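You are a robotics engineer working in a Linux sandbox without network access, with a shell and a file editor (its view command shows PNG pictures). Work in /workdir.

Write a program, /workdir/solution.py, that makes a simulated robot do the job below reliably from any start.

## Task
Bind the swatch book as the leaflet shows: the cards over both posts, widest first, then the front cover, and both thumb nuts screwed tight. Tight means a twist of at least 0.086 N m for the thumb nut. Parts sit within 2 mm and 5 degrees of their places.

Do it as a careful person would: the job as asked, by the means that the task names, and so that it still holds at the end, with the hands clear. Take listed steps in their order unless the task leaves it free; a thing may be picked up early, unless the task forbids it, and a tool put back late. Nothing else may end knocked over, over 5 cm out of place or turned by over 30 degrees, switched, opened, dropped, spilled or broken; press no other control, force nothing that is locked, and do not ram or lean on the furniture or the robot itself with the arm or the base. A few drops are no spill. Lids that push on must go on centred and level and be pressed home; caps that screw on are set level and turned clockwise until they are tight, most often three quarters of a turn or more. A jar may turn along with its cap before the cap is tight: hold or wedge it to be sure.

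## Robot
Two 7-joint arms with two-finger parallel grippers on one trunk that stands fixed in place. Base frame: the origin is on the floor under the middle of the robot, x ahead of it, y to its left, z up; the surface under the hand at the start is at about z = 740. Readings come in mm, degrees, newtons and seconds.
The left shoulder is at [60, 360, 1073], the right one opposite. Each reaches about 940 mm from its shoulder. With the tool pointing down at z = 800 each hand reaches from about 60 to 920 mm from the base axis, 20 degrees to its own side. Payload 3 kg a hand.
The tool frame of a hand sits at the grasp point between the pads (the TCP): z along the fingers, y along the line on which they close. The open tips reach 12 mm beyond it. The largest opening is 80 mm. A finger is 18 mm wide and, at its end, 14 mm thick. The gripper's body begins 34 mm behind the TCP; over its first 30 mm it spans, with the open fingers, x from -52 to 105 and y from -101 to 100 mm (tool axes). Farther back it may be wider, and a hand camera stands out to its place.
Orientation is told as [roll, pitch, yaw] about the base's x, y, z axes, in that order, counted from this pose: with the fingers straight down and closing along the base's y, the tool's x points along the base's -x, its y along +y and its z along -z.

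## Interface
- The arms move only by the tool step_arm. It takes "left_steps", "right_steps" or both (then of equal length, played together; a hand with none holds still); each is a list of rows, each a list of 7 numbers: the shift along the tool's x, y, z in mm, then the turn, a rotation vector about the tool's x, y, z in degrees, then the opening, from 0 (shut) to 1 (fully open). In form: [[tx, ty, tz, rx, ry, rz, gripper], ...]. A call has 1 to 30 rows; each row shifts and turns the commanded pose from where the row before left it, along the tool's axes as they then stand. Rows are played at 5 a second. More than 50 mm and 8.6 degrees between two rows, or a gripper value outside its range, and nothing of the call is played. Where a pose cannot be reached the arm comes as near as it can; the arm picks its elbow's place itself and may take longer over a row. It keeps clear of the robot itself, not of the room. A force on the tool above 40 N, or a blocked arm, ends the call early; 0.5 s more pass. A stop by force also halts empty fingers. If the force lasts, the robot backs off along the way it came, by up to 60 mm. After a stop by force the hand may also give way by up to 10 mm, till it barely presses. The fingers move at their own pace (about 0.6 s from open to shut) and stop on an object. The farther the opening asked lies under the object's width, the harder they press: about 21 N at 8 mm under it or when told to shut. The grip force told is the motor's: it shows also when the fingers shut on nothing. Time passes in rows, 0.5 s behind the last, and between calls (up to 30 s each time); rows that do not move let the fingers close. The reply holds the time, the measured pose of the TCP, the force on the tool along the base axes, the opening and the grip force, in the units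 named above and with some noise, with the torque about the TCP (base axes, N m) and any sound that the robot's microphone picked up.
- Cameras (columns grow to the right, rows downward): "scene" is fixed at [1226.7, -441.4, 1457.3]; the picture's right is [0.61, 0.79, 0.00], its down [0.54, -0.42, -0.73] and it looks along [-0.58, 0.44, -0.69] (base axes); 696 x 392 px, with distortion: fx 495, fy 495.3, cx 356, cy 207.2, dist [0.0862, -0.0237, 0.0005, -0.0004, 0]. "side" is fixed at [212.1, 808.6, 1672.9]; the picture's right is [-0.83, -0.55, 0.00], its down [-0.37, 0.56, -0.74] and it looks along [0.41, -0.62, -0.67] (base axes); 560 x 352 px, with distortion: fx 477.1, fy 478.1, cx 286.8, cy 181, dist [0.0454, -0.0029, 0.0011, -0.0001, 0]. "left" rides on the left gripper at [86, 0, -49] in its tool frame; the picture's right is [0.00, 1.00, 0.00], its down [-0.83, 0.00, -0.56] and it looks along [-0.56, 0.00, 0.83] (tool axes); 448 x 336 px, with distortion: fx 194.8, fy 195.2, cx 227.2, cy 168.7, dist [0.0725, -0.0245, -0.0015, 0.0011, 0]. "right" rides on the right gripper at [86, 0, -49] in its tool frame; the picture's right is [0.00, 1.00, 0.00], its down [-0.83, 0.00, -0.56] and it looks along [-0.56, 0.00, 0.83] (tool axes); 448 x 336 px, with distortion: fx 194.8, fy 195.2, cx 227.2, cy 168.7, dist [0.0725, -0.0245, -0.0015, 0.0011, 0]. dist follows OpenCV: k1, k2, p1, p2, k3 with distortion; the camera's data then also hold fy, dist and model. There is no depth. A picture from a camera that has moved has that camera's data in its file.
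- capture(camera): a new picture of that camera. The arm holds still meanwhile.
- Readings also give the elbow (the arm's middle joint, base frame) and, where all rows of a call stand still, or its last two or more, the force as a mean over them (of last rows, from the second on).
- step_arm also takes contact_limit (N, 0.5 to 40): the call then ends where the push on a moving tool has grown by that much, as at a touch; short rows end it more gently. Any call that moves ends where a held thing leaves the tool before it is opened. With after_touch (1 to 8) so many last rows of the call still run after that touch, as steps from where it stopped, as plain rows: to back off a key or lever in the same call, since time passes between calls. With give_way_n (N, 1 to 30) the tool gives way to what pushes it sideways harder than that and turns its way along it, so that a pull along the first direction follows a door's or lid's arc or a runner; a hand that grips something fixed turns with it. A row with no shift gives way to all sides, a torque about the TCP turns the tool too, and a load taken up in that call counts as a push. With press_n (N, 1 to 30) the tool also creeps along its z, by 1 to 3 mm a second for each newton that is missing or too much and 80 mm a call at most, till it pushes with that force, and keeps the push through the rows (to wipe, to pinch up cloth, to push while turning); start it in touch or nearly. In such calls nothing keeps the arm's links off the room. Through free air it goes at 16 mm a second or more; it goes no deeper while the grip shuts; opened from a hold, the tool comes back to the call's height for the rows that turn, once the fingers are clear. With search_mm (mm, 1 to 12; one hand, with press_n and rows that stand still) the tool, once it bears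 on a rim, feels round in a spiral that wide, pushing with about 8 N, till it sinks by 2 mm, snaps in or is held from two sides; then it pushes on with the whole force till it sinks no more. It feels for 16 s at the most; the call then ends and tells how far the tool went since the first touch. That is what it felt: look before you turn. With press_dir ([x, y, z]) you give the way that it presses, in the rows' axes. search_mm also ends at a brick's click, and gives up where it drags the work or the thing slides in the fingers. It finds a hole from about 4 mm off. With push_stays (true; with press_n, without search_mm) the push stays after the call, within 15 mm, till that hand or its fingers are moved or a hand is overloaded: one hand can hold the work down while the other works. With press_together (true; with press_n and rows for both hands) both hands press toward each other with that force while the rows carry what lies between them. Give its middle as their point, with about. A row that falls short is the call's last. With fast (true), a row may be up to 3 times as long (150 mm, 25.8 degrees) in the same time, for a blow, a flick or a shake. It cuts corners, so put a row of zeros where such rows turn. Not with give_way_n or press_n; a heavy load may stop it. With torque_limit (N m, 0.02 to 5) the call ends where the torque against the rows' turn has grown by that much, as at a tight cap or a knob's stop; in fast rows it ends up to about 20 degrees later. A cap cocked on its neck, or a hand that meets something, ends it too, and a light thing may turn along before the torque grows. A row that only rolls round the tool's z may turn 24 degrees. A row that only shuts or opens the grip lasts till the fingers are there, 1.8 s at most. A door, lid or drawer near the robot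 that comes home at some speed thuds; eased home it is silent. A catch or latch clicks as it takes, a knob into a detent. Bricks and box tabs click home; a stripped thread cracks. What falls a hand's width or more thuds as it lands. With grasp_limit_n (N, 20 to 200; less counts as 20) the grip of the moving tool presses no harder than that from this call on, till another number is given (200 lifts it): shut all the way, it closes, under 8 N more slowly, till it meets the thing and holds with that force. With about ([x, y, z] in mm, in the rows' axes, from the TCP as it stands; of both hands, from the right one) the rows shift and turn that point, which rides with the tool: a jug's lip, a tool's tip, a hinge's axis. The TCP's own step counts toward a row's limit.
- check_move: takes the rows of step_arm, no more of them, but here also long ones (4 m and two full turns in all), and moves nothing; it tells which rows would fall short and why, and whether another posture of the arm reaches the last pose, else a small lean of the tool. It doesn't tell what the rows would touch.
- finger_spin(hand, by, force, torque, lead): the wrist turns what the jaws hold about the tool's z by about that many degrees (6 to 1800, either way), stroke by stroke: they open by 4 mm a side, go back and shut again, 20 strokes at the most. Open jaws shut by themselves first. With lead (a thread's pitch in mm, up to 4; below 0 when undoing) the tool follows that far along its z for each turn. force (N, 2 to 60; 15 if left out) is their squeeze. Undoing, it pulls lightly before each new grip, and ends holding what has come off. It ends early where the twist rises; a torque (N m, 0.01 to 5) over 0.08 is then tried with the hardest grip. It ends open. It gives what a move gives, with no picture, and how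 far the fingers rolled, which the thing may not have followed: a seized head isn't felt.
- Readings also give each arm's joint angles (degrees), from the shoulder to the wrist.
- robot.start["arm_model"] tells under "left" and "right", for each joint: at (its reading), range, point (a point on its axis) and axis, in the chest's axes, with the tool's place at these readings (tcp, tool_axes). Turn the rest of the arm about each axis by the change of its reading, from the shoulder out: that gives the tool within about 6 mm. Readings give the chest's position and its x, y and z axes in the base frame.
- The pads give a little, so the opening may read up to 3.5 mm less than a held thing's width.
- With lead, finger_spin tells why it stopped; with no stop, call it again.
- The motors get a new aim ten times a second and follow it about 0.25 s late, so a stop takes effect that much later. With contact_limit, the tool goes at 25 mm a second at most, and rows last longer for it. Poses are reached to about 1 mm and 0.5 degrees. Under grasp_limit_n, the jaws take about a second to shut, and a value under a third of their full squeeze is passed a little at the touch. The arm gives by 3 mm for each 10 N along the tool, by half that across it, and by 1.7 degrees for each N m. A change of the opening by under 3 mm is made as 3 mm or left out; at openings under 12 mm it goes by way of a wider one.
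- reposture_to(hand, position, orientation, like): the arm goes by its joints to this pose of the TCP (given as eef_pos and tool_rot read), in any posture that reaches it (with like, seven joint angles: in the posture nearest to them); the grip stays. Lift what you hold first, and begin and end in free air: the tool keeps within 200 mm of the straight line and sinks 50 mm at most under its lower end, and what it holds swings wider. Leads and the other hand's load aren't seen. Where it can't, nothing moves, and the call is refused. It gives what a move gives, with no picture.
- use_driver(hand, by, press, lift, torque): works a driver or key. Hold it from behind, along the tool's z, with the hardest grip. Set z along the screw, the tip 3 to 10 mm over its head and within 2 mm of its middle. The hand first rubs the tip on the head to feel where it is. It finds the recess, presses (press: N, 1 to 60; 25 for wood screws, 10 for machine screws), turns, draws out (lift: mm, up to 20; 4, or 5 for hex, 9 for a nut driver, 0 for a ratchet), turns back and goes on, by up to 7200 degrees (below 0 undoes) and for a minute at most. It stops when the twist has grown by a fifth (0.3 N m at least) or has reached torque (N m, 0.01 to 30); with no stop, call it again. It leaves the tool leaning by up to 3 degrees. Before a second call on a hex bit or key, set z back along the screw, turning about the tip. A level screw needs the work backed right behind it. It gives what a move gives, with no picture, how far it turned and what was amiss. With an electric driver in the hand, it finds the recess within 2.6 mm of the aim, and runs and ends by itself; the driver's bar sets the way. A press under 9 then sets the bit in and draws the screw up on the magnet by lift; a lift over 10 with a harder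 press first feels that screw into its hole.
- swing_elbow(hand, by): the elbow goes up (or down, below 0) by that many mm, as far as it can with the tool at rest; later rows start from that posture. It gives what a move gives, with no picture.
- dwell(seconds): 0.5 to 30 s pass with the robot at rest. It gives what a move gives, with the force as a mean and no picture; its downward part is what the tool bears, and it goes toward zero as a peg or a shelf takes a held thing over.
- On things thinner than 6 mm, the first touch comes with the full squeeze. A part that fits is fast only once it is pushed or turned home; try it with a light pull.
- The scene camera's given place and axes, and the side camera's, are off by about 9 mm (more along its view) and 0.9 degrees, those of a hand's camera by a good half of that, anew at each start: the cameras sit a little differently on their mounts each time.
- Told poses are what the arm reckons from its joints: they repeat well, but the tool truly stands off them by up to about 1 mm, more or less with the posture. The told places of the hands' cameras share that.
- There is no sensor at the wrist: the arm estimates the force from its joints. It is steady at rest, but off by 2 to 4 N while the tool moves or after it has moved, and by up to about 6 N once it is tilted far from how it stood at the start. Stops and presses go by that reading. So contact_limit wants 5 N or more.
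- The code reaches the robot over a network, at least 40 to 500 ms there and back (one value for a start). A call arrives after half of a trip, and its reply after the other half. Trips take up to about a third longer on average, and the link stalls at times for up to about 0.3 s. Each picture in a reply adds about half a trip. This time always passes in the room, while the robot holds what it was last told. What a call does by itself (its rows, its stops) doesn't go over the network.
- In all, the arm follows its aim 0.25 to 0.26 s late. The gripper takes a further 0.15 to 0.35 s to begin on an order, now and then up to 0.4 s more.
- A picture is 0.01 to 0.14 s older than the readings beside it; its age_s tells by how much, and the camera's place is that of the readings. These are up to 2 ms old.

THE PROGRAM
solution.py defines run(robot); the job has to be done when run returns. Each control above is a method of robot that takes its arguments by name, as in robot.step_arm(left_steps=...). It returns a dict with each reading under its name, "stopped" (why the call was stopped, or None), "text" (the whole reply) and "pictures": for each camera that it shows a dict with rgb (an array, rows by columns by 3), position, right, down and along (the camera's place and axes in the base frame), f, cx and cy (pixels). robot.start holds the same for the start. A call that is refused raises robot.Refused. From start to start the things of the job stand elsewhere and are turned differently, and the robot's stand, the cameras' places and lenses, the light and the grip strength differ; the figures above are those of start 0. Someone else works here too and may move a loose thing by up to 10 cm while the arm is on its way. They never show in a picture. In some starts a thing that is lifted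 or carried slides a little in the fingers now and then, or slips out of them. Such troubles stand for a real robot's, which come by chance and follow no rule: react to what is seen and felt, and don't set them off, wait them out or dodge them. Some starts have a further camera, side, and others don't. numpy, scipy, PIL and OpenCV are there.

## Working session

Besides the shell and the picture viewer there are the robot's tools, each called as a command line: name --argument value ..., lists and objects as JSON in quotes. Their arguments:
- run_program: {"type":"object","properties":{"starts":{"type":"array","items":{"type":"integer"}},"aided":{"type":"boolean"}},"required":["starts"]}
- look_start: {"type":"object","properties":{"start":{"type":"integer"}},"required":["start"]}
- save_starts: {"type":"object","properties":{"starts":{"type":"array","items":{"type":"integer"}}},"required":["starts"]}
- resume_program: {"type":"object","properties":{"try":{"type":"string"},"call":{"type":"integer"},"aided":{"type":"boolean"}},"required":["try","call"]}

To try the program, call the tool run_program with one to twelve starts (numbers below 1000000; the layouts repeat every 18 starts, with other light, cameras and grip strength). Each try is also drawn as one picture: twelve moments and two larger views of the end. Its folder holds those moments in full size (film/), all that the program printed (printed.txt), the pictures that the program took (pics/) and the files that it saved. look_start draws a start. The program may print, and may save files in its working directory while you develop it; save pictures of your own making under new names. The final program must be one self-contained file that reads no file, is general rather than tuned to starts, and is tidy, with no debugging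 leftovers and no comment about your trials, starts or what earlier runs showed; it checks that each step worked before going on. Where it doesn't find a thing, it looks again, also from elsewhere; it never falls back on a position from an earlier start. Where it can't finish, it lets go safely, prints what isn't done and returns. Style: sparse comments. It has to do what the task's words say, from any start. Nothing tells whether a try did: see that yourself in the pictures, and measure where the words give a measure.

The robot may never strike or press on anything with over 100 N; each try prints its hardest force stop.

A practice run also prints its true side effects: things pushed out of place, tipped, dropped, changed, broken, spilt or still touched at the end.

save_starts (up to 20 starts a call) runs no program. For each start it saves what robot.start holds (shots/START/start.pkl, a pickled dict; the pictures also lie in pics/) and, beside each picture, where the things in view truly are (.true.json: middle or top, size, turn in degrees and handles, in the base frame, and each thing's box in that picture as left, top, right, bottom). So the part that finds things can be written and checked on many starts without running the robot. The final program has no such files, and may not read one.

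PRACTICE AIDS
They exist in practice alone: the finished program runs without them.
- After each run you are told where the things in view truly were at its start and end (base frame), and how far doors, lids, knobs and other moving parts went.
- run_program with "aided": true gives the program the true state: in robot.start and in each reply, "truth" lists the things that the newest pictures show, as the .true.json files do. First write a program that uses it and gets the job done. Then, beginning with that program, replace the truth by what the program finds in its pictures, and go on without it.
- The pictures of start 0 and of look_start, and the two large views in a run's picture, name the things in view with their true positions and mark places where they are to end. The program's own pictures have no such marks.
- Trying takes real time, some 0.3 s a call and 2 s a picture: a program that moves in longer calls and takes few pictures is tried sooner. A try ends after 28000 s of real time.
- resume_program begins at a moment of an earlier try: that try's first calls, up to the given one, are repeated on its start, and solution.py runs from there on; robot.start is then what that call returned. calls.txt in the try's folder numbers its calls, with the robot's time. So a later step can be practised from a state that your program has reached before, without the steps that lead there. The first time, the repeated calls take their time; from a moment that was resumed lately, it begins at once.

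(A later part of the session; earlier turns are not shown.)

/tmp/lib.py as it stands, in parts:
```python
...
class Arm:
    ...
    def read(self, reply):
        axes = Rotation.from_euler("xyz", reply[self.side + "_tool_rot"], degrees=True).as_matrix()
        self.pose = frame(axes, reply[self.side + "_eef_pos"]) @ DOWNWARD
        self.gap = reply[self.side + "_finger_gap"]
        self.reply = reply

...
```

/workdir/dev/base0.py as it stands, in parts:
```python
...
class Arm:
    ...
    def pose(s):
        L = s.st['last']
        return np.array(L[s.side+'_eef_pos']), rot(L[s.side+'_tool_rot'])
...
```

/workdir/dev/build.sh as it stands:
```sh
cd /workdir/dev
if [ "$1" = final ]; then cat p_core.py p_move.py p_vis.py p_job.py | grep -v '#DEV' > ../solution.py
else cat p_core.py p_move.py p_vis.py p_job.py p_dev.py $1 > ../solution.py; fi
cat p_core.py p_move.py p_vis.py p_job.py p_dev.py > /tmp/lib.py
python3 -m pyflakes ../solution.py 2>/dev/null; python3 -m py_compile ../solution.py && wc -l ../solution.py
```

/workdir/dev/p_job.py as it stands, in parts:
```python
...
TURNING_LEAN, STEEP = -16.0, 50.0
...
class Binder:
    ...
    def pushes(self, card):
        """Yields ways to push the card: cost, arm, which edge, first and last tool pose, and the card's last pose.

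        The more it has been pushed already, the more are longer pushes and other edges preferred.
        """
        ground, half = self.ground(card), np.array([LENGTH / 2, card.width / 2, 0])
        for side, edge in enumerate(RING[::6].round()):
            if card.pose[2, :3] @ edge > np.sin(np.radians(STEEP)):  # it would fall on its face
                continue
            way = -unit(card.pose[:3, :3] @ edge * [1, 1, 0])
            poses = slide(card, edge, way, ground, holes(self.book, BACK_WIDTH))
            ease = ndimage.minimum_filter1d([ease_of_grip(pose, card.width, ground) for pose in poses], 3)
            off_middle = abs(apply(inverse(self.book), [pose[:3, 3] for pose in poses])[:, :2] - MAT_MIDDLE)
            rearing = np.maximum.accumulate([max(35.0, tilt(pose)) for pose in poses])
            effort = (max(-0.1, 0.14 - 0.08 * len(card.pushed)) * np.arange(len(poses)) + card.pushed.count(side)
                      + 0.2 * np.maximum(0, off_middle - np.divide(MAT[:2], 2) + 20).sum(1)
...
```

```bash
cd /workdir && cat dev/p_vis.py
```

```text
# ---------------------------------------------------------------- pictures

FINGER = [(x, y, z) for x in (-10, 10) for y, z in ((0, 12), (14, 12), (0, -6), (27, -30), (27, -42), (2, -42))]


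class View:
    """A picture of a hand camera, with the tool pose that it was taken at."""

    def __init__(self, arm, picture):
        self.arm, self.lens = arm, picture
        self.tool, self.gap = arm.pose, arm.gap
        self.rgb = picture["rgb"].astype(np.float32)

    @property
    def camera(self):
        return self.tool @ self.arm.mount

    def project(self, points, camera=None):
        local = apply(inverse(self.camera if camera is None else camera), points)
        depth = np.maximum(local[..., 2], 1.0)
        x, y = local[..., 0] / depth, local[..., 1] / depth
        k1, k2, p1, p2, k3 = self.lens.get("dist", np.zeros(5))
        r2 = np.minimum(x * x + y * y, 2.6)
        gain = 1 + r2 * (k1 + r2 * (k2 + r2 * k3))
        u = x * gain + 2 * p1 * x * y + p2 * (r2 + 2 * x * x)
        v = y * gain + 2 * p2 * x * y + p1 * (r2 + 2 * y * y)
        return np.stack([self.lens["f"] * u + self.lens["cx"],
                         self.lens.get("fy", self.lens["f"]) * v + self.lens["cy"]], -1)

    def colours(self, pixels):
        """Colours at the pixels, balanced so that the mat is grey."""
        grid = np.clip(pixels, -9, 9999).astype(np.float32).reshape(len(pixels), -1, 2)
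        found = cv2.remap(self.rgb, grid, None, cv2.INTER_CUBIC, borderMode=cv2.BORDER_REPLICATE)
        return np.clip(found, 0, 255).reshape(*pixels.shape[:-1], 3) * self.arm.balance

    def colours_at(self, points):
        pixels = self.project(points)
        return self.colours(pixels)[self.sees(pixels)]

    def sees(self, pixels):
        """Which pixels lie in the picture and clear of the gripper."""
        rows, columns = self.rgb.shape[:2]
        free = np.zeros((rows, columns), np.uint8)
        palm = self.project(apply(self.tool, [12, 0, -32]))[1]
        free[4:int(min(rows, palm)) - 4, 4:-4] = 1
        for side in (-1, 1):
            finger = apply(self.tool, (np.array(FINGER) + [0, self.gap / 2, 0]) * [1, side, 1])
            hull = cv2.convexHull(np.round(self.project(finger)).astype(np.int32))
            cv2.fillConvexPoly(free, hull, 0)
            cv2.polylines(free, [hull], True, 0, 3)
        u, v = np.moveaxis(np.round(np.clip(pixels, 0, [columns - 1, rows - 1])).astype(int), -1, 0)
        return free[v, u] > 0

    def edges(self, points, normals, reach, likeness):
        """The outline near each model point: its pixel, whether it is in sight, and whether it was found."""
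        start = self.project(points)
        steps = np.arange(-reach - 2.5, reach + 2.6, 0.5)
        line = start[:, None] + normals[:, None] * steps[:, None]
        sideways = normals[:, None, ::-1] * [1, -1]
        profile = sum(self.colours(line + k * sideways) for k in (-1, 0, 1)) / 3
        like = likeness(profile)
        if likeness is like_brass:
            profile = 100 * yellowness(profile)[..., None]
        slope = 2 * np.linalg.norm(ndimage.gaussian_filter1d(profile, 1.3, axis=1, order=1), axis=2)
        before, here, after = slope[:, 3:-5], slope[:, 4:-4], slope[:, 5:-3]
        score = np.sqrt(here) * like[:, :-8] * (1 - 0.7 * like[:, 8:]) * (here >= before) * (here > after) * (here > 6)
        best = np.arange(len(points)), score.argmax(1)
        fine = 0.25 * (before - after)[best] / np.minimum((before - 2 * here + after)[best], -1e-6)
        found = start + normals * (steps[4:-4][best[1]] + np.clip(fine, -0.5, 0.5))[:, None]
        in_sight = self.sees(start)
        return found, in_sight, in_sight & self.sees(found) & (score[best] > 0.8)

    def from_above(self, centre, half, scale):
        """The picture laid onto the centre's level; returns it with the mask of what is seen and its first corner."""
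        corner = np.array(centre[:2]) - half
        x, y = np.meshgrid(*(low + np.arange(0, 2 * half, scale) for low in corner))
        pixels = self.project(np.stack([x, y, np.full_like(x, centre[2])], -1))
        return cv2.GaussianBlur(self.colours(pixels), (0, 0), 0.8), self.sees(pixels), corner


def tint(colours):
    logs = np.log(np.asarray(colours) + 20)
    return logs - logs.mean(-1, keepdims=True)


def like_colour(colour):
    hue, strength = unit(tint(colour)), norm(tint(colour))

    def likeness(colours):
        change = tint(colours) - tint(colour)
        fading = change @ hue
        shading = np.log((colours.mean(-1) + 20) / (colour.mean() + 20))
        distance = (((change ** 2).sum(-1) - fading ** 2) / (0.11 + 0.04 * strength) ** 2
                    + (fading / (0.12 + 0.35 * strength)) ** 2 + (shading / (0.4 + strength)) ** 2)
        return 1 / (1 + distance ** 2)
    return likeness


def yellowness(colours):
    return tint(colours) @ [0.5, 0.5, -1.0]


def like_brass(colours):
    yellow = yellowness(colours)
    redness = tint(colours) @ [1.0, -1.0, 0.0] / np.maximum(yellow, 0.1)
    return np.clip((yellow - 0.25) / 0.4, 0, 1) * np.clip((0.45 - abs(redness - 0.33)) / 0.15, 0, 1)


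def patches(view, centre, half, scale, masks_of):
    """Yields the middle, length, width, direction and fullness of the box round each patch of each mask."""
    flat, seen, corner = view.from_above(centre, half, scale)
    for mask in masks_of(flat):
        mask = cv2.morphologyEx((mask & seen).astype(np.uint8), cv2.MORPH_OPEN, np.ones((3, 3)))
        for contour in cv2.findContours(mask, cv2.RETR_LIST, cv2.CHAIN_APPROX_SIMPLE)[0]:
            middle, (a, b), angle = cv2.minAreaRect(contour)
            if a * b * scale ** 2 > 150 and cv2.contourArea(contour, True) < 0:
                fullness = cv2.contourArea(cv2.convexHull(contour)) / (a * b)
                yield (np.r_[corner + scale * np.array(middle), centre[2]], scale * (max(a, b) + 0.5),
                       scale * (min(a, b) + 0.5), angle + 90 * (b > a), fullness)


def solve(residuals, count):
    return least_squares(residuals, np.zeros(count), max_nfev=12, ftol=1e-4).x


def softened(misses, scale):
    return np.sign(misses) * scale * np.sqrt(np.log1p((misses / scale) ** 2))


def fit_outline(views, outline, likeness, doubt, reaches):
    """Fits a model to its outline in the views.

    outline(view, values) gives the points as a function of the values, and their outward normals in the picture.
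    doubt is how far each value may be from zero. Returns the values and the share of the outline that agrees.
    """
    values, doubt = np.zeros(len(doubt)), np.array(doubt, float)
    for reach in reaches:
        seen, in_sight = [], 0
        for view in views:
            points, normals = outline(view, values)
            found, visible, good = view.edges(points(values), normals, reach, likeness)
            seen.append((view, points, found[good], normals[good], good))
            in_sight += max(visible.sum(), 0.4 * len(visible))

        def misses(trial):
            return np.concatenate([((view.project(points(trial)[good]) - found) * normals).sum(1)
                                   for view, points, found, normals, good in seen])
        values = values + solve(lambda step: np.r_[softened(misses(values + step), reach / 4), (values + step) / doubt],
                                len(doubt))
    return values, (abs(misses(values)) < 0.9).sum() / in_sight


# ---------------------------------------------------------------- cards

RIM = np.array([(u, s, 0, s) for s in (-1, 1) for u in np.linspace(-0.96, 0.96, 30)]
               + [(s, u, s, 0) for s in (-1, 1) for u in np.linspace(-0.85, 0.85, 14)])
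OUTWARD = np.c_[RIM[:, 2:], np.zeros(len(RIM))]
BY_STRIPS = (abs(RIM[:, :2]) < [0.85, 0.75]).any(1)
RING = np.array([(np.cos(a), np.sin(a), 0) for a in np.radians(np.arange(0, 360, 15))])
FACE = np.array([(s * u, v, 0) for s in (-1, 1) for u in (0.56, 0.62, 0.8, 0.88) for v in (-0.6, -0.3, 0, 0.3, 0.6)])


class Part:
    """A loose thing. Its pose is the middle of its top; a card's has x along it and y toward the holes."""

    def __init__(self, pose, length, width, colour=None, trust=1.0, measured=False):
        self.pose, self.length, self.width, self.colour = pose, length, width, colour
        self.trust, self.measured = trust, measured
        self.lost, self.misses, self.pushed = False, 0, []


def holes(pose, width, height=0.0):
    return apply(pose, [(end * HOLE_X, width / 2 - HOLE_INSET, height) for end in (-1, 1)])


def near_mat(book, pose):
    """Whether the pose is on or beside the mat, and in front of the leaflet."""
    along, across, _ = apply(inverse(book), pose[:3, 3])
    return abs(along) < 520 and -260 < across < 135


def face_colour(view, pose, width):
    colours = view.colours_at(apply(pose, FACE * [LENGTH / 2, width / 2, 0]))
    return np.median(colours, 0) if len(colours) else np.full(3, 255.0)


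def rim(width, beyond=0.0):
    return np.c_[RIM[:, :2] * [LENGTH / 2, width / 2] + beyond * RIM[:, 2:], np.zeros(len(RIM))]


def seen_normals(view, pose, points, outward):
    along = view.project(apply(pose, points + np.cross(UP, outward))) - view.project(apply(pose, points))
    return unit(along[:, ::-1] * [-1, 1])


def fit_card(view, pose, width, doubt, reaches=(12, 7, 3, 1.5), with_holes=True):
    """Refines a card's pose and width; doubt is for x, y, z, the three turns and the width."""
    def top_edges(wide):
        return np.vstack([rim(wide), *(hole + HOLE_RADIUS * RING for hole in holes(np.eye(4), wide))])

    def outline(view, values):
        now, top = pose @ nudge(values[:6]), top_edges(width + values[6])
        sight = apply(inverse(now), view.camera[:3, 3]) - top
        wall = (sight * outward).sum(1) / sight[:, 2]
        used = (np.arange(len(top)) < len(RIM)) | (with_holes & (wall < 0.15))
        below = THICKNESS * np.outer(wall > 0, UP)
        return (lambda trial: apply(pose @ nudge(trial[:6]), (top_edges(width + trial[6]) - below)[used]),
                seen_normals(view, now, top[used], outward[used]))
    outward = np.vstack([OUTWARD, -RING, -RING])
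    values, share = fit_outline([view], outline, like_colour(face_colour(view, pose, width)), doubt, reaches)
    return pose @ nudge(values[:6]), width + values[6], share


def fit_held_card(view, hold, width):
    """The pose of a card that may have pivoted between the pads, and the share of its outline that agrees."""
    best = (None, -1.0)
    for flip, angle in itertools.product((0, 180), (0, 10, -10, 20, -20, 30, -30)):
        guess = view.tool @ shift(z=8) @ turn(y=angle) @ shift(z=-8) @ inverse(hold) @ turn(z=flip)
        pose, _, share = fit_card(view, guess, width, (3, 2, 3, 3, 5, 2, 0.02))
        if share > best[1]:
            best = (pose, share)
        if share > 0.86:
            break
    return best


def with_holes_ahead(view, pose, width, height=0.0):
    """The pose or its half turn, whichever has its holes where the face is interrupted."""
    def contrast(trial):
        total = 0.0
        for hole in holes(trial, width, height):
            inner, outer = (view.colours_at(hole + radius * RING @ trial[:3, :3].T) for radius in (1.5, 7.0))
            if len(inner) and len(outer):
                total += np.linalg.norm(inner - np.median(outer, 0), axis=1).mean()
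        return total
    return max((pose, pose @ turn(z=180)), key=contrast)


def dark_masks(flat):
    return (flat.max(-1) < level for level in (30, 40, 52, 66, 82, 100, 120, 145))


def card_masks(flat):
    tints = tint(flat)
    for angle in np.radians(np.arange(0, 360, 45)):
        strength = tints @ unit(np.cos(angle - np.radians([0, 120, 240])))
        yield from (strength > level for level in (0.12, 0.22, 0.34, 0.48, 0.65))
    yield from dark_masks(flat)


def card_shapes(view, centre, half, masks_of=card_masks):
    """Yields the rough pose, width and colour of each card-shaped patch that stands out from its surroundings."""
    boxes = [box for box in patches(view, centre, half, 2.0, masks_of)
             if abs(box[1] - LENGTH) < 35 and 20 < box[2] < 80 and box[4] > 0.75]
    tried = []
    for middle, _, width, angle, _ in sorted(boxes, key=lambda box: abs(box[1] - LENGTH)):
        if all(norm(middle - other) > 5 for other in tried):
            tried.append(middle)
            pose = shift(*middle) @ turn(z=angle)
            colour = face_colour(view, pose, width)
            around = view.colours_at(apply(pose, rim(width, 12)))
            if len(around) and like_colour(colour)(around).mean() < 0.4:
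                yield pose, width, colour


def spot_cards(view, centre, half):
    """The cards that lie level at the centre's height."""
    for pose, width, colour in card_shapes(view, centre, half):
        pose, width, share = fit_card(view, pose, width, (10, 10, 2, 1.5, 1, 10, 10), (4, 2.5, 1.5), with_holes=False)
        if share > 0.5 and 27 < width < 63:
            yield Part(with_holes_ahead(view, pose, width), LENGTH, width, colour, share)


def refind(view, card):
    """Updates the card from the view, however it lies; returns the share of its outline that agrees, or zero."""
    def masks(flat):
        like = likeness(flat)
        yield from (like > level for level in (0.1, 0.3, 0.6, 0.85))
        yield from card_masks(flat)

    def guesses():
        yield card.pose
        yield card.pose @ turn(z=180)
        for level, rolls in ((card.pose[2, 3], (0, -25, 25)), (book[2, 3] + POST_HEIGHT, (-65, 65))):
            shapes = card_shapes(view, (*card.pose[:2, 3], level), 420, masks)
            for pose, _, colour in sorted(shapes, key=lambda shape: -likeness(shape[2])):
                if likeness(colour) > 0.08 and near_mat(book, pose):
                    yield from (pose @ turn(z=flip) @ turn(x=roll) for roll in rolls for flip in (0, 180))
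    book, likeness = view.arm.book, like_colour(card.colour)
    best, found = -np.inf, (card.pose, card.width, card.colour, 0.0)
    widths = sorted(WIDTHS, key=lambda width: abs(width - card.width))[:1 if card.measured else 3]
    for guess in guesses():
        pose, width, share = max((fit_card(view, guess, width, (10, 10, 10, 8, 8, 10, 0.02)) for width in widths),
                                 key=lambda fit: fit[2])
        colour = face_colour(view, pose, width)
        score = share + 0.3 * likeness(colour) - 0.001 * apart(pose, card.pose)
        plausible = (near_mat(book, pose) and view.sees(view.project(holes(pose, width))).any()
                     and apply(pose, rim(width))[:, 2].min() > book[2, 3] - BACK_THICKNESS - MAT[2] - 5)
        if plausible and share > 0.6 and likeness(colour) > 0.08 and score > best:
            best, found = score, (pose, round(width), colour, share)
            if share > 0.86 and score > 0.95:
                break
    log('refind', round(best, 2), found and (fmt(found[0]), round(float(found[1]), 1), round(float(likeness(found[2])), 2)))  #DEV
    card.pose, card.width, card.colour, share = found
    return share


def spot_back_cover(view, height):
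    """The dark back cover between the pale strips of its cradle: its pose, or None."""
    ahead = view.camera[:3, 3] + 300 * view.camera[:3, 2]
    boxes = [box for box in patches(view, (*ahead[:2], height), 420, 2.0, dark_masks)
             if abs(box[1] - LENGTH) < 20 and abs(box[2] - BACK_WIDTH) < 13 and box[4] > 0.85]
    for middle, _, _, angle, _ in sorted(boxes, key=lambda box: abs(box[1] - LENGTH) + abs(box[2] - BACK_WIDTH)):
        pose = shift(*middle) @ turn(z=angle)
        face, strips, mat = (view.colours_at(apply(pose, rim(BACK_WIDTH, out)[BY_STRIPS])) for out in (-12, 6, 28))
        if min(len(face), len(strips), len(mat)) > 0.5 * BY_STRIPS.sum():
            face, strips, mat = (np.median(colours, 0) for colours in (face, strips, mat))
            wooden = strips[0] > 1.1 * mat[0] and yellowness(strips) > yellowness(mat) + 0.05
            if wooden and face.max() < 0.8 * mat.max():
                return pose
    return None


def back_cover_edges(view, pose):
    """Points of the back cover's rim with the pixels that they are seen at, and the normals there."""
    points = rim(BACK_WIDTH, CRADLE_PLAY)[BY_STRIPS]
    normals = seen_normals(view, pose, points, OUTWARD[BY_STRIPS])
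    likeness = like_colour(face_colour(view, pose, BACK_WIDTH))

    def placed(values):
        return apply(pose @ nudge(values), points)
    values, _ = fit_outline([view], lambda *_: (placed, normals), likeness, (20, 20, 20, 2, 2, 10), (12, 6, 3))
    found, _, good = view.edges(placed(values), normals, 1.5, likeness)
    return view, points[good], found[good], normals[good]


def calibrate(arm, sightings, book):
    """Fits the camera's place on the hand and the back cover's pose; returns the pose and the share that agrees."""
    def moved(values):
        return arm.told_mount @ nudge(values[:6]), book @ shift(*values[6:9]) @ turn(z=values[9])

    def misses(mount, pose):
        return np.concatenate([((view.project(apply(pose, points), view.tool @ mount) - found) * normals).sum(1)
                               for view, points, found, normals in sightings])
    values, doubt = np.zeros(10), np.array([6, 6, 6, 0.7, 0.7, 0.7, 50, 50, 4, 20])
    for scale in (20, 2, 0.6, 0.4):
        if scale < 1 and abs(values[8]) < 4:
            doubt[8] = 0.1
        values = values + solve(lambda step: np.r_[softened(misses(*moved(values + step)), scale),
                                                   (values + step) / doubt], 10)
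    arm.mount, pose = moved(values)
    return pose, np.mean(abs(misses(arm.mount, pose)) < 0.9)


# ---------------------------------------------------------------- nuts and posts

Brass = namedtuple("Brass", "top axis share")


class Nut(Part):
    """Its pose is as if it stood upright about its middle; its axis points away from its bore."""

    def __init__(self, top, axis=UP, trust=1.0):
        super().__init__(shift(*top), NUT_WIDTH, NUT_WIDTH, trust=trust)
        self.axis = axis

    @property
    def top(self):
        return self.pose[:3, 3]

    def tipped(self):
        return self.axis[2] < np.cos(np.radians(7))

    def caps(self, post):
        return norm((self.top - post)[:2]) < 6 and self.axis[2] > 0.95


def fit_brass(views, top, shape, doubt, reaches=(7, 4, 2), slant=(0, 0)):
    """Refines a brass cylinder of that radius and height; with five doubts, it may tip about its middle."""
    half = shape[1] / 2 * UP
    body = np.vstack([shape[0] * RING + half, shape[0] * RING - half])

    def placed(values):
        return shift(*top - half + values[:3]) @ turn(*slant) @ turn(*values[3:])

    def outline(view, values):
        pixels = view.project(apply(placed(values), body))
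        hull = cv2.convexHull(pixels.astype(np.float32), returnPoints=False)[:, 0]
        loop = np.r_[hull, hull[0]]
        sides = np.diff(pixels[loop], axis=0)
        run = np.r_[0, np.cumsum(np.linalg.norm(sides, axis=1))]
        marks = (np.arange(48) + 0.5) / 48 * run[-1]
        points = np.stack([np.interp(marks, run, column) for column in body[loop].T], 1)
        return lambda trial: apply(placed(trial), points), unit(sides[np.searchsorted(run, marks) - 1, ::-1] * [1, -1])
    values, share = fit_outline(views, outline, like_brass, doubt, reaches)
    return Brass(top + values[:3], placed(values)[:3, 2], share)


def best_of(fits):
    return max(fits, key=lambda fit: fit.share)


def open_face(views, fit):
    """The face of a nut that is best seen: its normal, and its brightness in the middle and farther out."""
    middle = fit.top - NUT_SHAPE[1] / 2 * UP
    view, normal = max(itertools.product(views, (fit.axis, -fit.axis)),
                       key=lambda pair: unit(pair[0].camera[:3, 3] - middle) @ pair[1])
    ring = RING[:, :2] @ np.linalg.svd(normal[None])[2][1:]
    face = middle + NUT_HEIGHT / 2 * normal + np.multiply.outer([0.7, 1.6, 2.5, 4.5, 6.5], ring)
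    light = view.colours(view.project(face))[..., 0]
    return normal, light[:3], light[3:]


def must_be_level(book, top):
    """Whether a nut that has its top there is over a post or flat on the mat."""
    over_post = min(norm((top - post)[:2]) for post in holes(book, BACK_WIDTH)) < 3
    return over_post or top[2] < book[2, 3] - BACK_THICKNESS + NUT_HEIGHT + 1


def find_nut(views, top):
    """The nut at about that place, however it lies, or None. Its faces are even, and its bore shows dark."""
    def merit(trial):
        return trial.share + 0.05 * (trial is fit) - 2 * min(0.1, np.log(open_face(views, trial)[2] + 20).std())
    fit = best_of(fit_brass(views, top + height * UP, NUT_SHAPE, (6, 6, 5)) for height in (0, -5, 5, -12, 12))
    if fit.share < (0.45 if must_be_level(views[0].arm.book, fit.top) else 0.75):
        slants = [*20 * RING[::6, :2], *90 * RING[:12:3, :2]]
        fit = max(fit, *(fit_brass(views, fit.top, NUT_SHAPE, (6, 6, 5, 30, 30), slant=slant) for slant in slants),
                  key=merit)
    normal, middle, farther = open_face(views, fit)
    log('nut', fit.top, fit.axis, round(fit.share, 2))  #DEV
    if fit.share < 0.45:
        return None
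    log('bore', round(float(middle.min() / np.median(farther)), 2))  #DEV
    return Nut(fit.top, -normal if middle.min() < 0.55 * np.median(farther) else normal)


def spot_nuts(view, centre, half, least):
    """The nuts whose tops are at about the centre's height, and of whose outline at least that share agrees."""
    def masks(flat):
        yellow = yellowness(flat) * (like_brass(flat) > 0)
        return (yellow > level for level in (0.3, 0.45, 0.6, 0.8, 1.0))
    tried = []
    for middle, length, width, _, _ in patches(view, centre - UP * NUT_HEIGHT / 2, half, 1.5, masks):
        if 12 < width < 30 and 15 < length < 52 and all(norm(middle - other) > 3 for other in tried):
            tried.append(middle)
            fit = fit_brass([view], middle + UP * NUT_HEIGHT / 2, NUT_SHAPE, (8, 8, 1), (4, 2.5, 1.5))
            face = view.colours_at(fit.top + 5 * RING)
            if fit.share > least and len(face) and yellowness(face).max() > 0.7:
                yield Nut(fit.top, trust=fit.share + 0.3)


def posts_show(view, book):
    tips = [view.colours_at(post + RING) for post in holes(book, BACK_WIDTH, POST_HEIGHT - 1.5)]
    return all(like_brass(colours).mean() > 0.3 for colours in tips if len(colours))
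```

```bash
cd /workdir && python3 - <<'E'
p='dev/p_job.py'; s=open(p).read()
a="if card.pose[2, :3] @ edge > np.sin(np.radians(STEEP)):  # it would fall on its face"
b="if abs(card.pose[2, :3] @ edge) > np.sin(np.radians(STEEP)):  # it would fall on its face"
assert a in s; open(p,'w').write(s.replace(a,b))
E
sh dev/build.sh p_fault2.py
```

```text
1486 ../solution.py
```

run_program --starts '[99,85,86,88,90,93]' --aided true

```text
start 99: the program ran to its end; ended at 1179 s after 565 calls; force stops 0; side effects: none; picture: runs/039_start99/film.png
truly, at the start (base frame, mm): purple swatch card middle [760.0, -305.0, 755.0], turned 0.0 degrees; orange swatch card middle [665.0, 195.0, 755.0], turned -90.0 degrees; green swatch card middle [855.0, 195.0, 755.0], turned -90.0 degrees; yellow swatch card middle [760.0, -395.0, 755.0], turned 0.0 degrees; red swatch card middle [760.0, -215.0, 755.0], turned 0.0 degrees; front cover middle [760.0, 195.0, 755.0], turned -90.0 degrees; thumb nut middle [675.0, -8.0, 752.0], turned -90.0 degrees; thumb nut middle [678.0, -71.0, 752.0], turned 41.0 degrees; swatch project board middle [760.0, -55.0, 747.0], turned -90.0 degrees; back cover middle [790.0, -55.0, 761.0], turned -90.0 degrees
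truly, at the end (base frame, mm): purple swatch card middle [794.0, -54.0, 751.0], turned -90.0 degrees; orange swatch card middle [796.0, -54.0, 754.0], turned -90.0 degrees; green swatch card middle [799.0, -54.0, 757.0], turned -90.0 degrees; yellow swatch card middle [802.0, -54.0, 760.0], turned -90.0 degrees; red swatch card middle [804.0, -55.0, 763.0], turned -90.0 degrees; front cover middle [807.0, -56.0, 766.0], turned -90.0 degrees; thumb nut middle [676.0, -8.0, 752.0], turned -90.0 degrees; thumb nut middle [679.0, -71.0, 752.0], turned 41.0 degrees; swatch project board middle [761.0, -55.0, 747.0], turned -90.0 degrees; back cover middle [791.0, -55.0, 761.0], turned -90.0 degrees

start 85: the program ran to its end; ended at 932 s after 431 calls; force stops 0; side effects: none; picture: runs/039_start85/film.png
truly, at the start (base frame, mm): purple swatch card middle [710.0, -255.0, 755.0], turned 0.0 degrees; orange swatch card middle [615.0, 245.0, 755.0], turned -90.0 degrees; green swatch card middle [805.0, 245.0, 755.0], turned -90.0 degrees; yellow swatch card middle [710.0, -345.0, 755.0], turned 0.0 degrees; red swatch card middle [710.0, -165.0, 755.0], turned 0.0 degrees; front cover middle [710.0, 245.0, 755.0], turned -90.0 degrees; thumb nut middle [625.0, 42.0, 752.0], turned -90.0 degrees; thumb nut middle [632.0, -29.0, 752.0], turned 131.0 degrees; swatch project board middle [710.0, -5.0, 747.0], turned -90.0 degrees; back cover middle [740.0, -5.0, 761.0], turned -90.0 degrees
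truly, at the end (base frame, mm): purple swatch card middle [742.0, -5.0, 751.0], turned -90.0 degrees; orange swatch card middle [744.0, -5.0, 754.0], turned -90.0 degrees; green swatch card middle [748.0, -5.0, 757.0], turned -90.0 degrees; yellow swatch card middle [750.0, -6.0, 760.0], turned -90.0 degrees; red swatch card middle [752.0, -5.0, 763.0], turned -90.0 degrees; front cover middle [756.0, -5.0, 766.0], turned -90.0 degrees; thumb nut middle [625.0, 41.0, 752.0], turned -90.0 degrees; thumb nut middle [632.0, -29.0, 752.0], turned 131.0 degrees

start 86: the program ran to its end; ended at 2299 s after 1261 calls; force stops 0; side effects: none; picture: runs/039_start86/film.png
truly, at the start (base frame, mm): purple swatch card middle [760.0, -155.0, 755.0], turned 0.0 degrees; orange swatch card middle [665.0, 345.0, 755.0], turned -90.0 degrees; green swatch card middle [855.0, 345.0, 755.0], turned -90.0 degrees; yellow swatch card middle [760.0, -245.0, 755.0], turned 0.0 degrees; red swatch card middle [760.0, -65.0, 755.0], turned 0.0 degrees; front cover middle [760.0, 345.0, 755.0], turned -90.0 degrees; thumb nut middle [671.0, 125.0, 752.0], turned -122.0 degrees; thumb nut middle [683.0, 62.0, 752.0], turned -16.0 degrees; swatch project board middle [760.0, 95.0, 747.0], turned -90.0 degrees
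truly, at the end (base frame, mm): purple swatch card middle [794.0, 95.0, 751.0], turned -90.0 degrees; orange swatch card middle [797.0, 95.0, 754.0], turned -90.0 degrees; green swatch card middle [800.0, 95.0, 757.0], turned -90.0 degrees; yellow swatch card middle [802.0, 95.0, 760.0], turned -90.0 degrees; red swatch card middle [804.0, 95.0, 763.0], turned -90.0 degrees; front cover middle [807.0, 95.0, 766.0], turned -90.0 degrees; thumb nut middle [672.0, 125.0, 752.0], turned -122.0 degrees; thumb nut middle [683.0, 62.0, 752.0], turned -16.0 degrees; swatch project board middle [761.0, 95.0, 747.0], turned -90.0 degrees; back cover middle [791.0, 95.0, 761.0], turned -90.0 degrees

start 88: the program ran to its end; ended at 952 s after 437 calls; force stops 0; side effects: none; picture: runs/039_start88/film.png
truly, at the start (base frame, mm): purple swatch card middle [710.0, -205.0, 755.0], turned 0.0 degrees; orange swatch card middle [615.0, 295.0, 755.0], turned -90.0 degrees; green swatch card middle [805.0, 295.0, 755.0], turned -90.0 degrees; yellow swatch card middle [710.0, -295.0, 755.0], turned 0.0 degrees; red swatch card middle [710.0, -115.0, 755.0], turned 0.0 degrees; front cover middle [710.0, 295.0, 755.0], turned -90.0 degrees; thumb nut middle [625.0, 92.0, 752.0], turned -90.0 degrees; thumb nut middle [625.0, -2.0, 752.0], turned -90.0 degrees; swatch project board middle [710.0, 45.0, 747.0], turned -90.0 degrees; back cover middle [740.0, 45.0, 761.0], turned -90.0 degrees
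truly, at the end (base frame, mm): purple swatch card middle [742.0, 45.0, 751.0], turned -90.0 degrees; orange swatch card middle [744.0, 45.0, 754.0], turned -90.0 degrees; green swatch card middle [748.0, 44.0, 757.0], turned -90.0 degrees; yellow swatch card middle [750.0, 44.0, 760.0], turned -90.0 degrees; red swatch card middle [753.0, 44.0, 763.0], turned -90.0 degrees; front cover middle [756.0, 45.0, 766.0], turned -90.0 degrees; thumb nut middle [625.0, 92.0, 752.0], turned -90.0 degrees; thumb nut middle [625.0, -2.0, 752.0], turned -90.0 degrees; swatch project board middle [710.0, 45.0, 747.0], turned -90.0 degrees; back cover middle [740.0, 45.0, 761.0], turned -90.0 degrees

start 90: the program ran to its end; ended at 1163 s after 467 calls; force stops 0; side effects: none; picture: runs/039_start90/film.png
truly, at the start (base frame, mm): purple swatch card middle [760.0, -255.0, 755.0], turned 0.0 degrees; orange swatch card middle [665.0, 245.0, 755.0], turned -90.0 degrees; green swatch card middle [855.0, 245.0, 755.0], turned -90.0 degrees; yellow swatch card middle [760.0, -345.0, 755.0], turned 0.0 degrees; red swatch card middle [760.0, -165.0, 755.0], turned 0.0 degrees; front cover middle [760.0, 245.0, 755.0], turned -90.0 degrees; thumb nut middle [675.0, 42.0, 752.0], turned -90.0 degrees; thumb nut middle [675.0, -52.0, 752.0], turned -90.0 degrees; swatch project board middle [760.0, -5.0, 747.0], turned -90.0 degrees; back cover middle [790.0, -5.0, 761.0], turned -90.0 degrees
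truly, at the end (base frame, mm): purple swatch card middle [793.0, -5.0, 751.0], turned -90.0 degrees; orange swatch card middle [796.0, -5.0, 754.0], turned -90.0 degrees; green swatch card middle [798.0, -5.0, 757.0], turned -90.0 degrees; yellow swatch card middle [801.0, -5.0, 760.0], turned -90.0 degrees; red swatch card middle [803.0, -5.0, 763.0], turned -90.0 degrees; front cover middle [806.0, -5.0, 766.0], turned -90.0 degrees; thumb nut middle [675.0, 41.0, 752.0], turned -90.0 degrees; thumb nut middle [675.0, -52.0, 752.0], turned -90.0 degrees

start 93: the program ran to its end; ended at 928 s after 466 calls; force stops 0; side effects: none; picture: runs/039_start93/film.png
truly, at the start (base frame, mm): purple swatch card middle [710.0, -255.0, 755.0], turned 0.0 degrees; orange swatch card middle [615.0, 245.0, 755.0], turned -90.0 degrees; green swatch card middle [805.0, 245.0, 755.0], turned -90.0 degrees; yellow swatch card middle [710.0, -345.0, 755.0], turned 0.0 degrees; red swatch card middle [710.0, -165.0, 755.0], turned 0.0 degrees; front cover middle [710.0, 245.0, 755.0], turned -90.0 degrees; thumb nut middle [625.0, 42.0, 752.0], turned -90.0 degrees; thumb nut middle [616.0, -31.0, 752.0], turned -131.0 degrees; swatch project board middle [710.0, -5.0, 747.0], turned -90.0 degrees; back cover middle [740.0, -5.0, 761.0], turned -90.0 degrees
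truly, at the end (base frame, mm): purple swatch card middle [742.0, -5.0, 751.0], turned -90.0 degrees; orange swatch card middle [745.0, -5.0, 754.0], turned -90.0 degrees; green swatch card middle [748.0, -5.0, 757.0], turned -90.0 degrees; yellow swatch card middle [750.0, -4.0, 760.0], turned -91.0 degrees; red swatch card middle [753.0, -5.0, 763.0], turned -90.0 degrees; front cover middle [755.0, -4.0, 766.0], turned -90.0 degrees; thumb nut middle [625.0, 42.0, 752.0], turned -90.0 degrees; thumb nut middle [616.0, -31.0, 752.0], turned -131.0 degrees
```

```bash
cd /workdir && grep -E '^(TROUBLE|drag|DRAGGED|PRINT [TN]|book)' runs/039_start86/log.txt | cut -c1-210 | head -90
```

```text
TROUBLE INJECTED 58 [([760.0, -141.0, 754.0], 0.0, 14)]
drag 1 [759.6 -139.9 755.3 h-0.6 r-13.7 p0.3] -> [759.5 -151.9 756.6 h-0.6 r0.0 p0.0] -5.6 right [760.1 -95.0 759.1 h89.4 r0.0 p-0.0] 1.3
DRAGGED [([760.0, -153.0, 755.0], -1.0, 0)]
TROUBLE INJECTED 58 [([788.0, 100.0, 766.0], -90.0, 29)]
drag 1 [787.1 99.4 766.7 h-90.2 r29.5 p-0.1] -> [775.1 99.4 753.0 h-90.2 r-0.0 p0.0] -2.3 left [826.5 99.2 764.6 h179.8 r0.0 p12.0] 1.0
DRAGGED [([775.0, 100.0, 751.0], -90.0, 0)]
TROUBLE INJECTED 53 [([626.0, 345.0, 747.0], -90.0, 0)]
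drag 2 [626.4 343.3 749.2 h-90.0 r0.1 p-0.0] -> [626.4 295.3 749.0 h-90.0 r0.0 p-0.0] -0.4 left [619.6 440.3 760.2 h180.0 r0.0 p-8.0] 1.5
DRAGGED [([626.0, 298.0, 747.0], -90.0, 0)]
TROUBLE INJECTED 53 [([794.0, 93.0, 768.0], -90.0, 31)]
drag 1 [793.2 91.6 769.5 h-90.2 r31.9 p-0.1] -> [777.2 91.7 756.0 h-90.2 r-0.0 p-0.0] -2.2 left [829.9 91.5 767.6 h179.8 r0.0 p12.0] 0.9
DRAGGED [([778.0, 93.0, 754.0], -90.0, 0)]
TROUBLE INJECTED 48 [([813.0, 344.0, 747.0], -90.0, 0)]
drag 0 [803.0 370.7 748.2 h-90.4 r-1.4 p-0.1] -> [803.2 402.7 749.0 h-90.4 r0.0 p-0.0] -1.9 left [802.3 279.1 759.1 h-90.4 r0.0 p-0.0] 1.1
DRAGGED [([802.0, 404.0, 747.0], -90.0, 0)]
TROUBLE INJECTED 43 [([760.0, -216.0, 752.0], 0.0, 11)]
drag 1 [760.0 -215.9 752.5 h-0.3 r-11.3 p-0.3] -> [759.8 -243.9 756.8 h-0.3 r-0.0 p-0.0] -4.5 right [760.1 -184.0 761.5 h-90.3 r0.0 p24.0] 1.5
DRAGGED [([760.0, -230.0, 754.0], 0.0, 17)]
drag 1 [759.3 -229.4 754.8 h-0.3 r-17.6 p0.3] -> [759.2 -241.4 756.8 h-0.3 r-0.0 p-0.0] -4.8 right [759.5 -186.7 759.1 h-0.3 r0.0 p-0.0] 1.5
book 3.4014915300041775 0.0108411115492828
DRAGGED [([760.0, -230.0, 754.0], 0.0, 17)]
drag 1 [759.4 -229.4 754.8 h-0.3 r-17.8 p0.2] -> [759.4 -241.4 756.8 h-0.3 r-0.0 p-0.0] -4.8 right [759.7 -186.8 759.1 h-0.3 r0.0 p-0.0] 1.5
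book 0.03980280347417592 0.01794478562565871
DRAGGED [([760.0, -240.0, 755.0], 0.0, 0)]
TROUBLE it did not go over the posts
TROUBLE INJECTED 43 [([803.0, 108.0, 773.0], -90.0, 37)]
drag 1 [802.4 106.8 774.4 h-90.2 r37.7 p-0.3] -> [783.6 106.8 762.0 h-90.2 r0.0 p-0.0] -2.1 left [835.2 106.7 773.6 h179.8 r0.0 p12.0] 1.3
DRAGGED [([784.0, 108.0, 760.0], -90.0, 0)]
book 2.036495706766304 0.1453685348744358
book 2.0429922498687154 0.041054168451509554
book 1.9566572063318353 -0.03483456809614438
TROUBLE it did not go over the posts
TROUBLE INJECTED 38 [([760.0, -81.0, 754.0], 0.0, 19)]
drag 3 [758.9 -82.2 754.3 h-0.1 r19.4 p0.3] -> [758.9 -66.2 756.5 h-0.1 r0.0 p-0.0] -5.4 right [758.8 -122.3 759.1 h-0.1 r0.0 p-0.0] 1.5
DRAGGED [([760.0, -68.0, 755.0], 0.0, 0)]
book 1.832740120237299 -0.24433260726789285
TROUBLE INJECTED 38 [([803.0, 101.0, 773.0], -90.0, 32)]
drag 3 [802.3 100.1 774.5 h-90.2 r33.9 p-0.2] -> [807.5 100.1 775.8 h-90.2 r34.5 p-0.0] 1.9 left [764.6 100.1 775.1 h-90.2 r0.0 p-0.0] 0.7
DRAGGED [([803.0, 101.0, 773.0], -90.0, 31)]
drag 3 [801.5 99.7 773.9 h-90.3 r32.5 p-0.3] -> [806.8 99.7 775.8 h-90.3 r34.5 p0.0] 2.3 left [763.9 99.9 775.1 h-90.3 r0.0 p-0.0] 1.0
DRAGGED [([804.0, 102.0, 774.0], -90.0, 34)]
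drag 1 [803.3 100.1 774.6 h-90.3 r35.1 p-0.2] -> [788.5 100.1 765.0 h-90.3 r0.0 p-0.0] -2.8 left [835.0 100.0 776.6 h179.7 r0.0 p12.0] 1.0
DRAGGED [([788.0, 101.0, 763.0], -91.0, 0)]
book 2.623350831758766 0.04012311562505033
TROUBLE it did not go over the posts
TROUBLE the grasp failed
book 2.8250397684149875 0.06042326052464375
book 2.794679414527941 0.12022703731147999
book 2.756052229799632 0.024991950647049066
book 2.7059052035170637 0.056052109048707166
TROUBLE it did not go over the posts
book 1.3227000195193472 -0.009930043199673833
TROUBLE the grasp failed
TROUBLE the grasp failed
drag 3 [745.8 345.1 755.3 h-95.5 r17.4 p1.8] -> [756.3 344.0 758.4 h-95.5 r0.0 p-0.0] -2.6 left [707.3 349.1 759.1 h-95.5 r0.0 p-0.0] 1.5
DRAGGED [([756.0, 346.0, 755.0], -92.0, 0)]
TROUBLE INJECTED 32 [([783.0, 344.0, 752.0], -92.0, 15)]
drag 1 [783.5 343.2 753.5 h-92.1 r-13.5 p-0.7] -> [767.6 346.9 758.4 h-92.1 r-0.0 p-0.0] -2.4 left [820.7 344.8 759.1 h-92.1 r0.0 p-0.0] 1.4
DRAGGED [([774.0, 345.0, 754.0], -90.0, 25)]
drag 2 [774.8 342.8 754.8 h-90.1 r-25.4 p-0.4] -> [777.4 262.8 756.6 h-90.1 r0.0 p5.8] -4.1 left [784.5 439.8 760.2 h-0.1 r0.0 p-8.0] 1.5
book 2.3059770612204082 -0.07655932731711346
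DRAGGED [([784.0, 265.0, 752.0], -90.0, 16)]
TROUBLE INJECTED 32 [([810.0, 94.0, 777.0], -90.0, 1)]
PRINT The swatch book is bound.
```

```bash
cd /workdir && grep -nE -B6 '^book' runs/039_start86/log.txt | grep -vE '^\S+-   \.' | cut -c1-170 | head -70; grep calibrated runs/039_start86/log.txt; grep -hE '^post' runs/02[345]_*/log.txt | head -40
```

```text
383-plan 311.2 right (14, 180, -10, -30, np.float64(12.288787701441697)) [-2.08  7.07] 1.4
384-threaded? [[-102.8, -366.1, -12.0], [1.7, -262.7, -12.5]]
385-drag 1 [759.3 -229.4 754.8 h-0.3 r-17.6 p0.3] -> [759.2 -241.4 756.8 h-0.3 r-0.0 p-0.0] -4.8 right [759.5 -186.7 759.1 h-0.3 r0.0 p-0.0] 1.5
387-# 57 look_down
388-refind 1.14 ('[802.1 95.2 757.3 h-89.7 r-2.1 p0.8]', 48.0, 1.0)
389:book 3.4014915300041775 0.0108411115492828
--
398-plan 314.1 right (14, 180, -10, -30, np.float64(12.439121696251409)) [-2.12  7.14] 1.5
399-threaded? [[-106.0, -366.8, -12.1], [-1.5, -263.4, -12.5]]
400-drag 1 [759.4 -229.4 754.8 h-0.3 r-17.8 p0.2] -> [759.4 -241.4 756.8 h-0.3 r-0.0 p-0.0] -4.8 right [759.7 -186.8 759.1 h-0.3 r0.0 p-0.0] 1.5
402-# 60 look_down
403-refind 1.11 ('[801.6 95.0 758.6 h-90.4 r-0.6 p-0.2]', 48.0, 1.0)
404:book 0.03980280347417592 0.01794478562565871
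--
553-# 84 look_down
554-refind 1.29 ('[799.7 93.6 759.2 h-90.0 r-2.0 p-0.1]', 48.0, 1.0)
555:book 2.036495706766304 0.1453685348744358
--
632-# 100 look_down
633-refind 1.28 ('[799.7 93.6 759.3 h-90.0 r-2.2 p-0.2]', 48.0, 1.0)
634:book 2.0429922498687154 0.041054168451509554
--
709-# 116 look_down
710-refind 1.29 ('[799.6 93.4 759.4 h-89.8 r-2.4 p0.3]', 48.0, 1.0)
711:book 1.9566572063318353 -0.03483456809614438
--
902-# 148 look_down
903-refind 1.22 ('[802.3 93.3 762.2 h-90.5 r-1.3 p-0.2]', 43.0, 0.99)
904:book 1.832740120237299 -0.24433260726789285
--
1040-# 169 look_down
1041-refind 1.29 ('[801.3 93.8 762.2 h-90.4 r-1.7 p-0.4]', 43.0, 1.0)
1042:book 2.623350831758766 0.04012311562505033
--
1198-# 197 look_down
1199-refind 1.28 ('[800.8 94.1 762.3 h-90.3 r-1.2 p-0.5]', 43.0, 1.0)
1200:book 2.8250397684149875 0.06042326052464375
--
1262-# 208 look_down
1263-refind 1.29 ('[801.1 94.3 762.3 h-90.2 r-2.3 p-0.3]', 43.0, 1.0)
1264:book 2.794679414527941 0.12022703731147999
--
1343-# 224 look_down
1344-refind 1.3 ('[801.1 94.2 762.3 h-90.3 r-2.2 p-0.4]', 43.0, 0.99)
1345:book 2.756052229799632 0.024991950647049066
--
1426-# 240 look_down
1427-refind 1.29 ('[801.2 94.1 762.1 h-90.3 r-1.9 p-0.3]', 43.0, 1.0)
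1428:book 2.7059052035170637 0.056052109048707166
--
1541-# 261 look_down
1542-refind 1.24 ('[802.2 94.5 762.4 h-90.1 r-1.4 p-0.1]', 43.0, 0.99)
1543:book 1.3227000195193472 -0.009930043199673833
--
1711-plan 289.7 left (7, 0, 0, 5, np.float64(10.172569046598305)) [ 3.12 -2.53] 0.9
1712-threaded? [[-34.7, 248.2, -17.5], [-34.7, 248.2, -16.8]]
1713-drag 2 [774.8 342.8 754.8 h-90.1 r-25.4 p-0.4] -> [777.4 262.8 756.6 h-90.1 r0.0 p5.8] -4.1 left [784.5 439.8 760.2 h-0.1 r0.0 p-8.0] 1.5
1715-# 286 look_down
1716-refind 1.27 ('[804.4 93.5 764.7 h-90.5 r-1.1 p-0.6]', 38.0, 1.0)
1717:book 2.3059770612204082 -0.07655932731711346
calibrated right 4 1.0 [789.9 94.2 750.0 h89.7 r0.0 p-0.0] [-0.33 -2.28  3.67]
calibrated left 4 1.0 [789.8 94.1 750.0 h89.9 r0.0 p-0.0] [-0.37 -1.74  3.28]
post [760.08  47.38 776.  ] [759.86  48.5  775.39] 0.58
post [760.4  -56.75 775.99] [759.57 -56.34 775.2 ] 0.64
post [809.53  46.98 775.99] [809.74  46.14 775.17] 0.62
post [809.53  46.98 775.99] [810.17  47.23 775.38] 0.61
post [809.53  46.98 775.99] [810.03  46.17 775.16] 0.69
post [809.53  46.98 775.99] [809.8   46.22 775.38] 0.53
post [809.53  46.98 775.99] [809.74  46.17 775.47] 0.58
post [809.53  46.98 775.99] [809.5   46.78 775.48] 0.6
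post [809.72 -57.73 775.99] [809.77 -56.77 774.84] 0.58
post [809.72 -57.73 775.99] [810.23 -56.84 774.77] 0.6
post [759.92  47.38 775.98] [759.83  47.49 775.61] 0.67
post [759.92  47.38 775.98] [760.03  47.31 775.77] 0.64
post [759.92  47.38 775.98] [760.51  47.61 775.98] 0.67
post [760.3  -56.8  775.99] [759.24 -56.66 775.3 ] 0.59
post [760.65  47.43 775.99] [760.66  47.05 775.19] 0.51
post [759.73 -57.44 775.99] [759.8  -57.57 775.23] 0.49
post [759.73 -57.44 775.99] [759.78 -57.15 775.08] 0.51
post [809.79  46.8  776.  ] [810.67  46.49 775.14] 0.62
post [809.79  46.8  776.  ] [812.84  43.04 772.07] 0.5
post [809.79  46.8  776.  ] [813.43  41.43 771.38] 0.34
post [809.79  46.8  776.  ] [810.47  46.82 775.33] 0.58
post [810.23 -58.26 776.  ] [810.75 -57.7  775.99] 0.66
post [810.23 -58.26 776.  ] [810.68 -57.8  776.27] 0.59
post [810.23 -58.26 776.  ] [810.92 -57.9  776.03] 0.58
post [810.23 -58.26 776.  ] [810.64 -58.21 776.52] 0.61
post [810.23 -58.26 776.  ] [811.33 -57.76 776.14] 0.53
post [810.02 146.92 776.  ] [809.68 147.15 776.08] 0.6
post [810.02 146.92 776.  ] [810.25 147.55 774.85] 0.64
post [810.02 146.92 776.  ] [810.08 147.58 775.88] 0.55
post [810.02 146.92 776.  ] [811.26 146.44 775.04] 0.55
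post [810.02 146.92 776.  ] [811.19 146.92 774.96] 0.54
post [810.02 146.92 776.  ] [809.94 146.61 775.57] 0.49
post [810.25  42.92 776.  ] [809.55  43.54 775.89] 0.6
post [810.25  42.92 776.  ] [809.54  43.47 776.13] 0.61
post [810.25  42.92 776.  ] [810.25  42.17 775.28] 0.59
post [759.76 -53.05 775.99] [759.18 -51.82 775.25] 0.71
post [759.76 -53.05 775.99] [759.06 -52.42 775.22] 0.6
post [759.76 -53.05 775.99] [759.09 -52.79 775.48] 0.57
post [ 758.72 -157.04  775.99] [ 758.88 -155.83  775.04] 0.62
post [ 758.72 -157.04  775.99] [ 760.   -156.25  775.2 ] 0.56
```

```bash
cd /workdir && for r in runs/039_* runs/038_* runs/028_* runs/025_*; do echo $r $(grep -E '^book' $r/log.txt | awk '{printf "%.1f/%.1f ", $2,$3}'); done; cat dev/t_run.py
```

```text
runs/039_start85
runs/039_start86 3.4/0.0 0.0/0.0 2.0/0.1 2.0/0.0 2.0/-0.0 1.8/-0.2 2.6/0.0 2.8/0.1 2.8/0.1 2.8/0.0 2.7/0.1 1.3/-0.0 2.3/-0.1
runs/039_start88 0.5/-0.2 0.8/0.2
runs/039_start90 0.5/0.0
runs/039_start93 199.7/-2.0 200.5/-0.9 2.1/2.9 0.1/-0.1
runs/039_start99
runs/038_start103
runs/038_start82
runs/038_start83
runs/038_start92
runs/038_start98
runs/038_start99
runs/028_start64
runs/028_start65
runs/028_start66 0.5/0.1
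runs/028_start73
runs/025_start54
runs/025_start59
runs/025_start62
runs/025_start74
runs/025_start79
runs/025_start81
import sys; sys.path.insert(0,'/tmp')
from lib import *
import copy
def load(run):
    st,D=pickle.load(open(f'/workdir/runs/{run}/data.pkl','rb'))
    class A: pass
    for d in D:
        a=A(); a.pose=d['pose']; a.gap=d['gap']; a.mount,a.balance,a.book=d['cal']; d['view']=View(a,d['pic'])
    return st,D
def near(d,p,kind):
    ts=[t for t in d['truth'] or [] if any(k in t['name'] for k in kind)]
    return min(ts,key=lambda t:norm((t['centre']-p)[:2])) if ts else None
```

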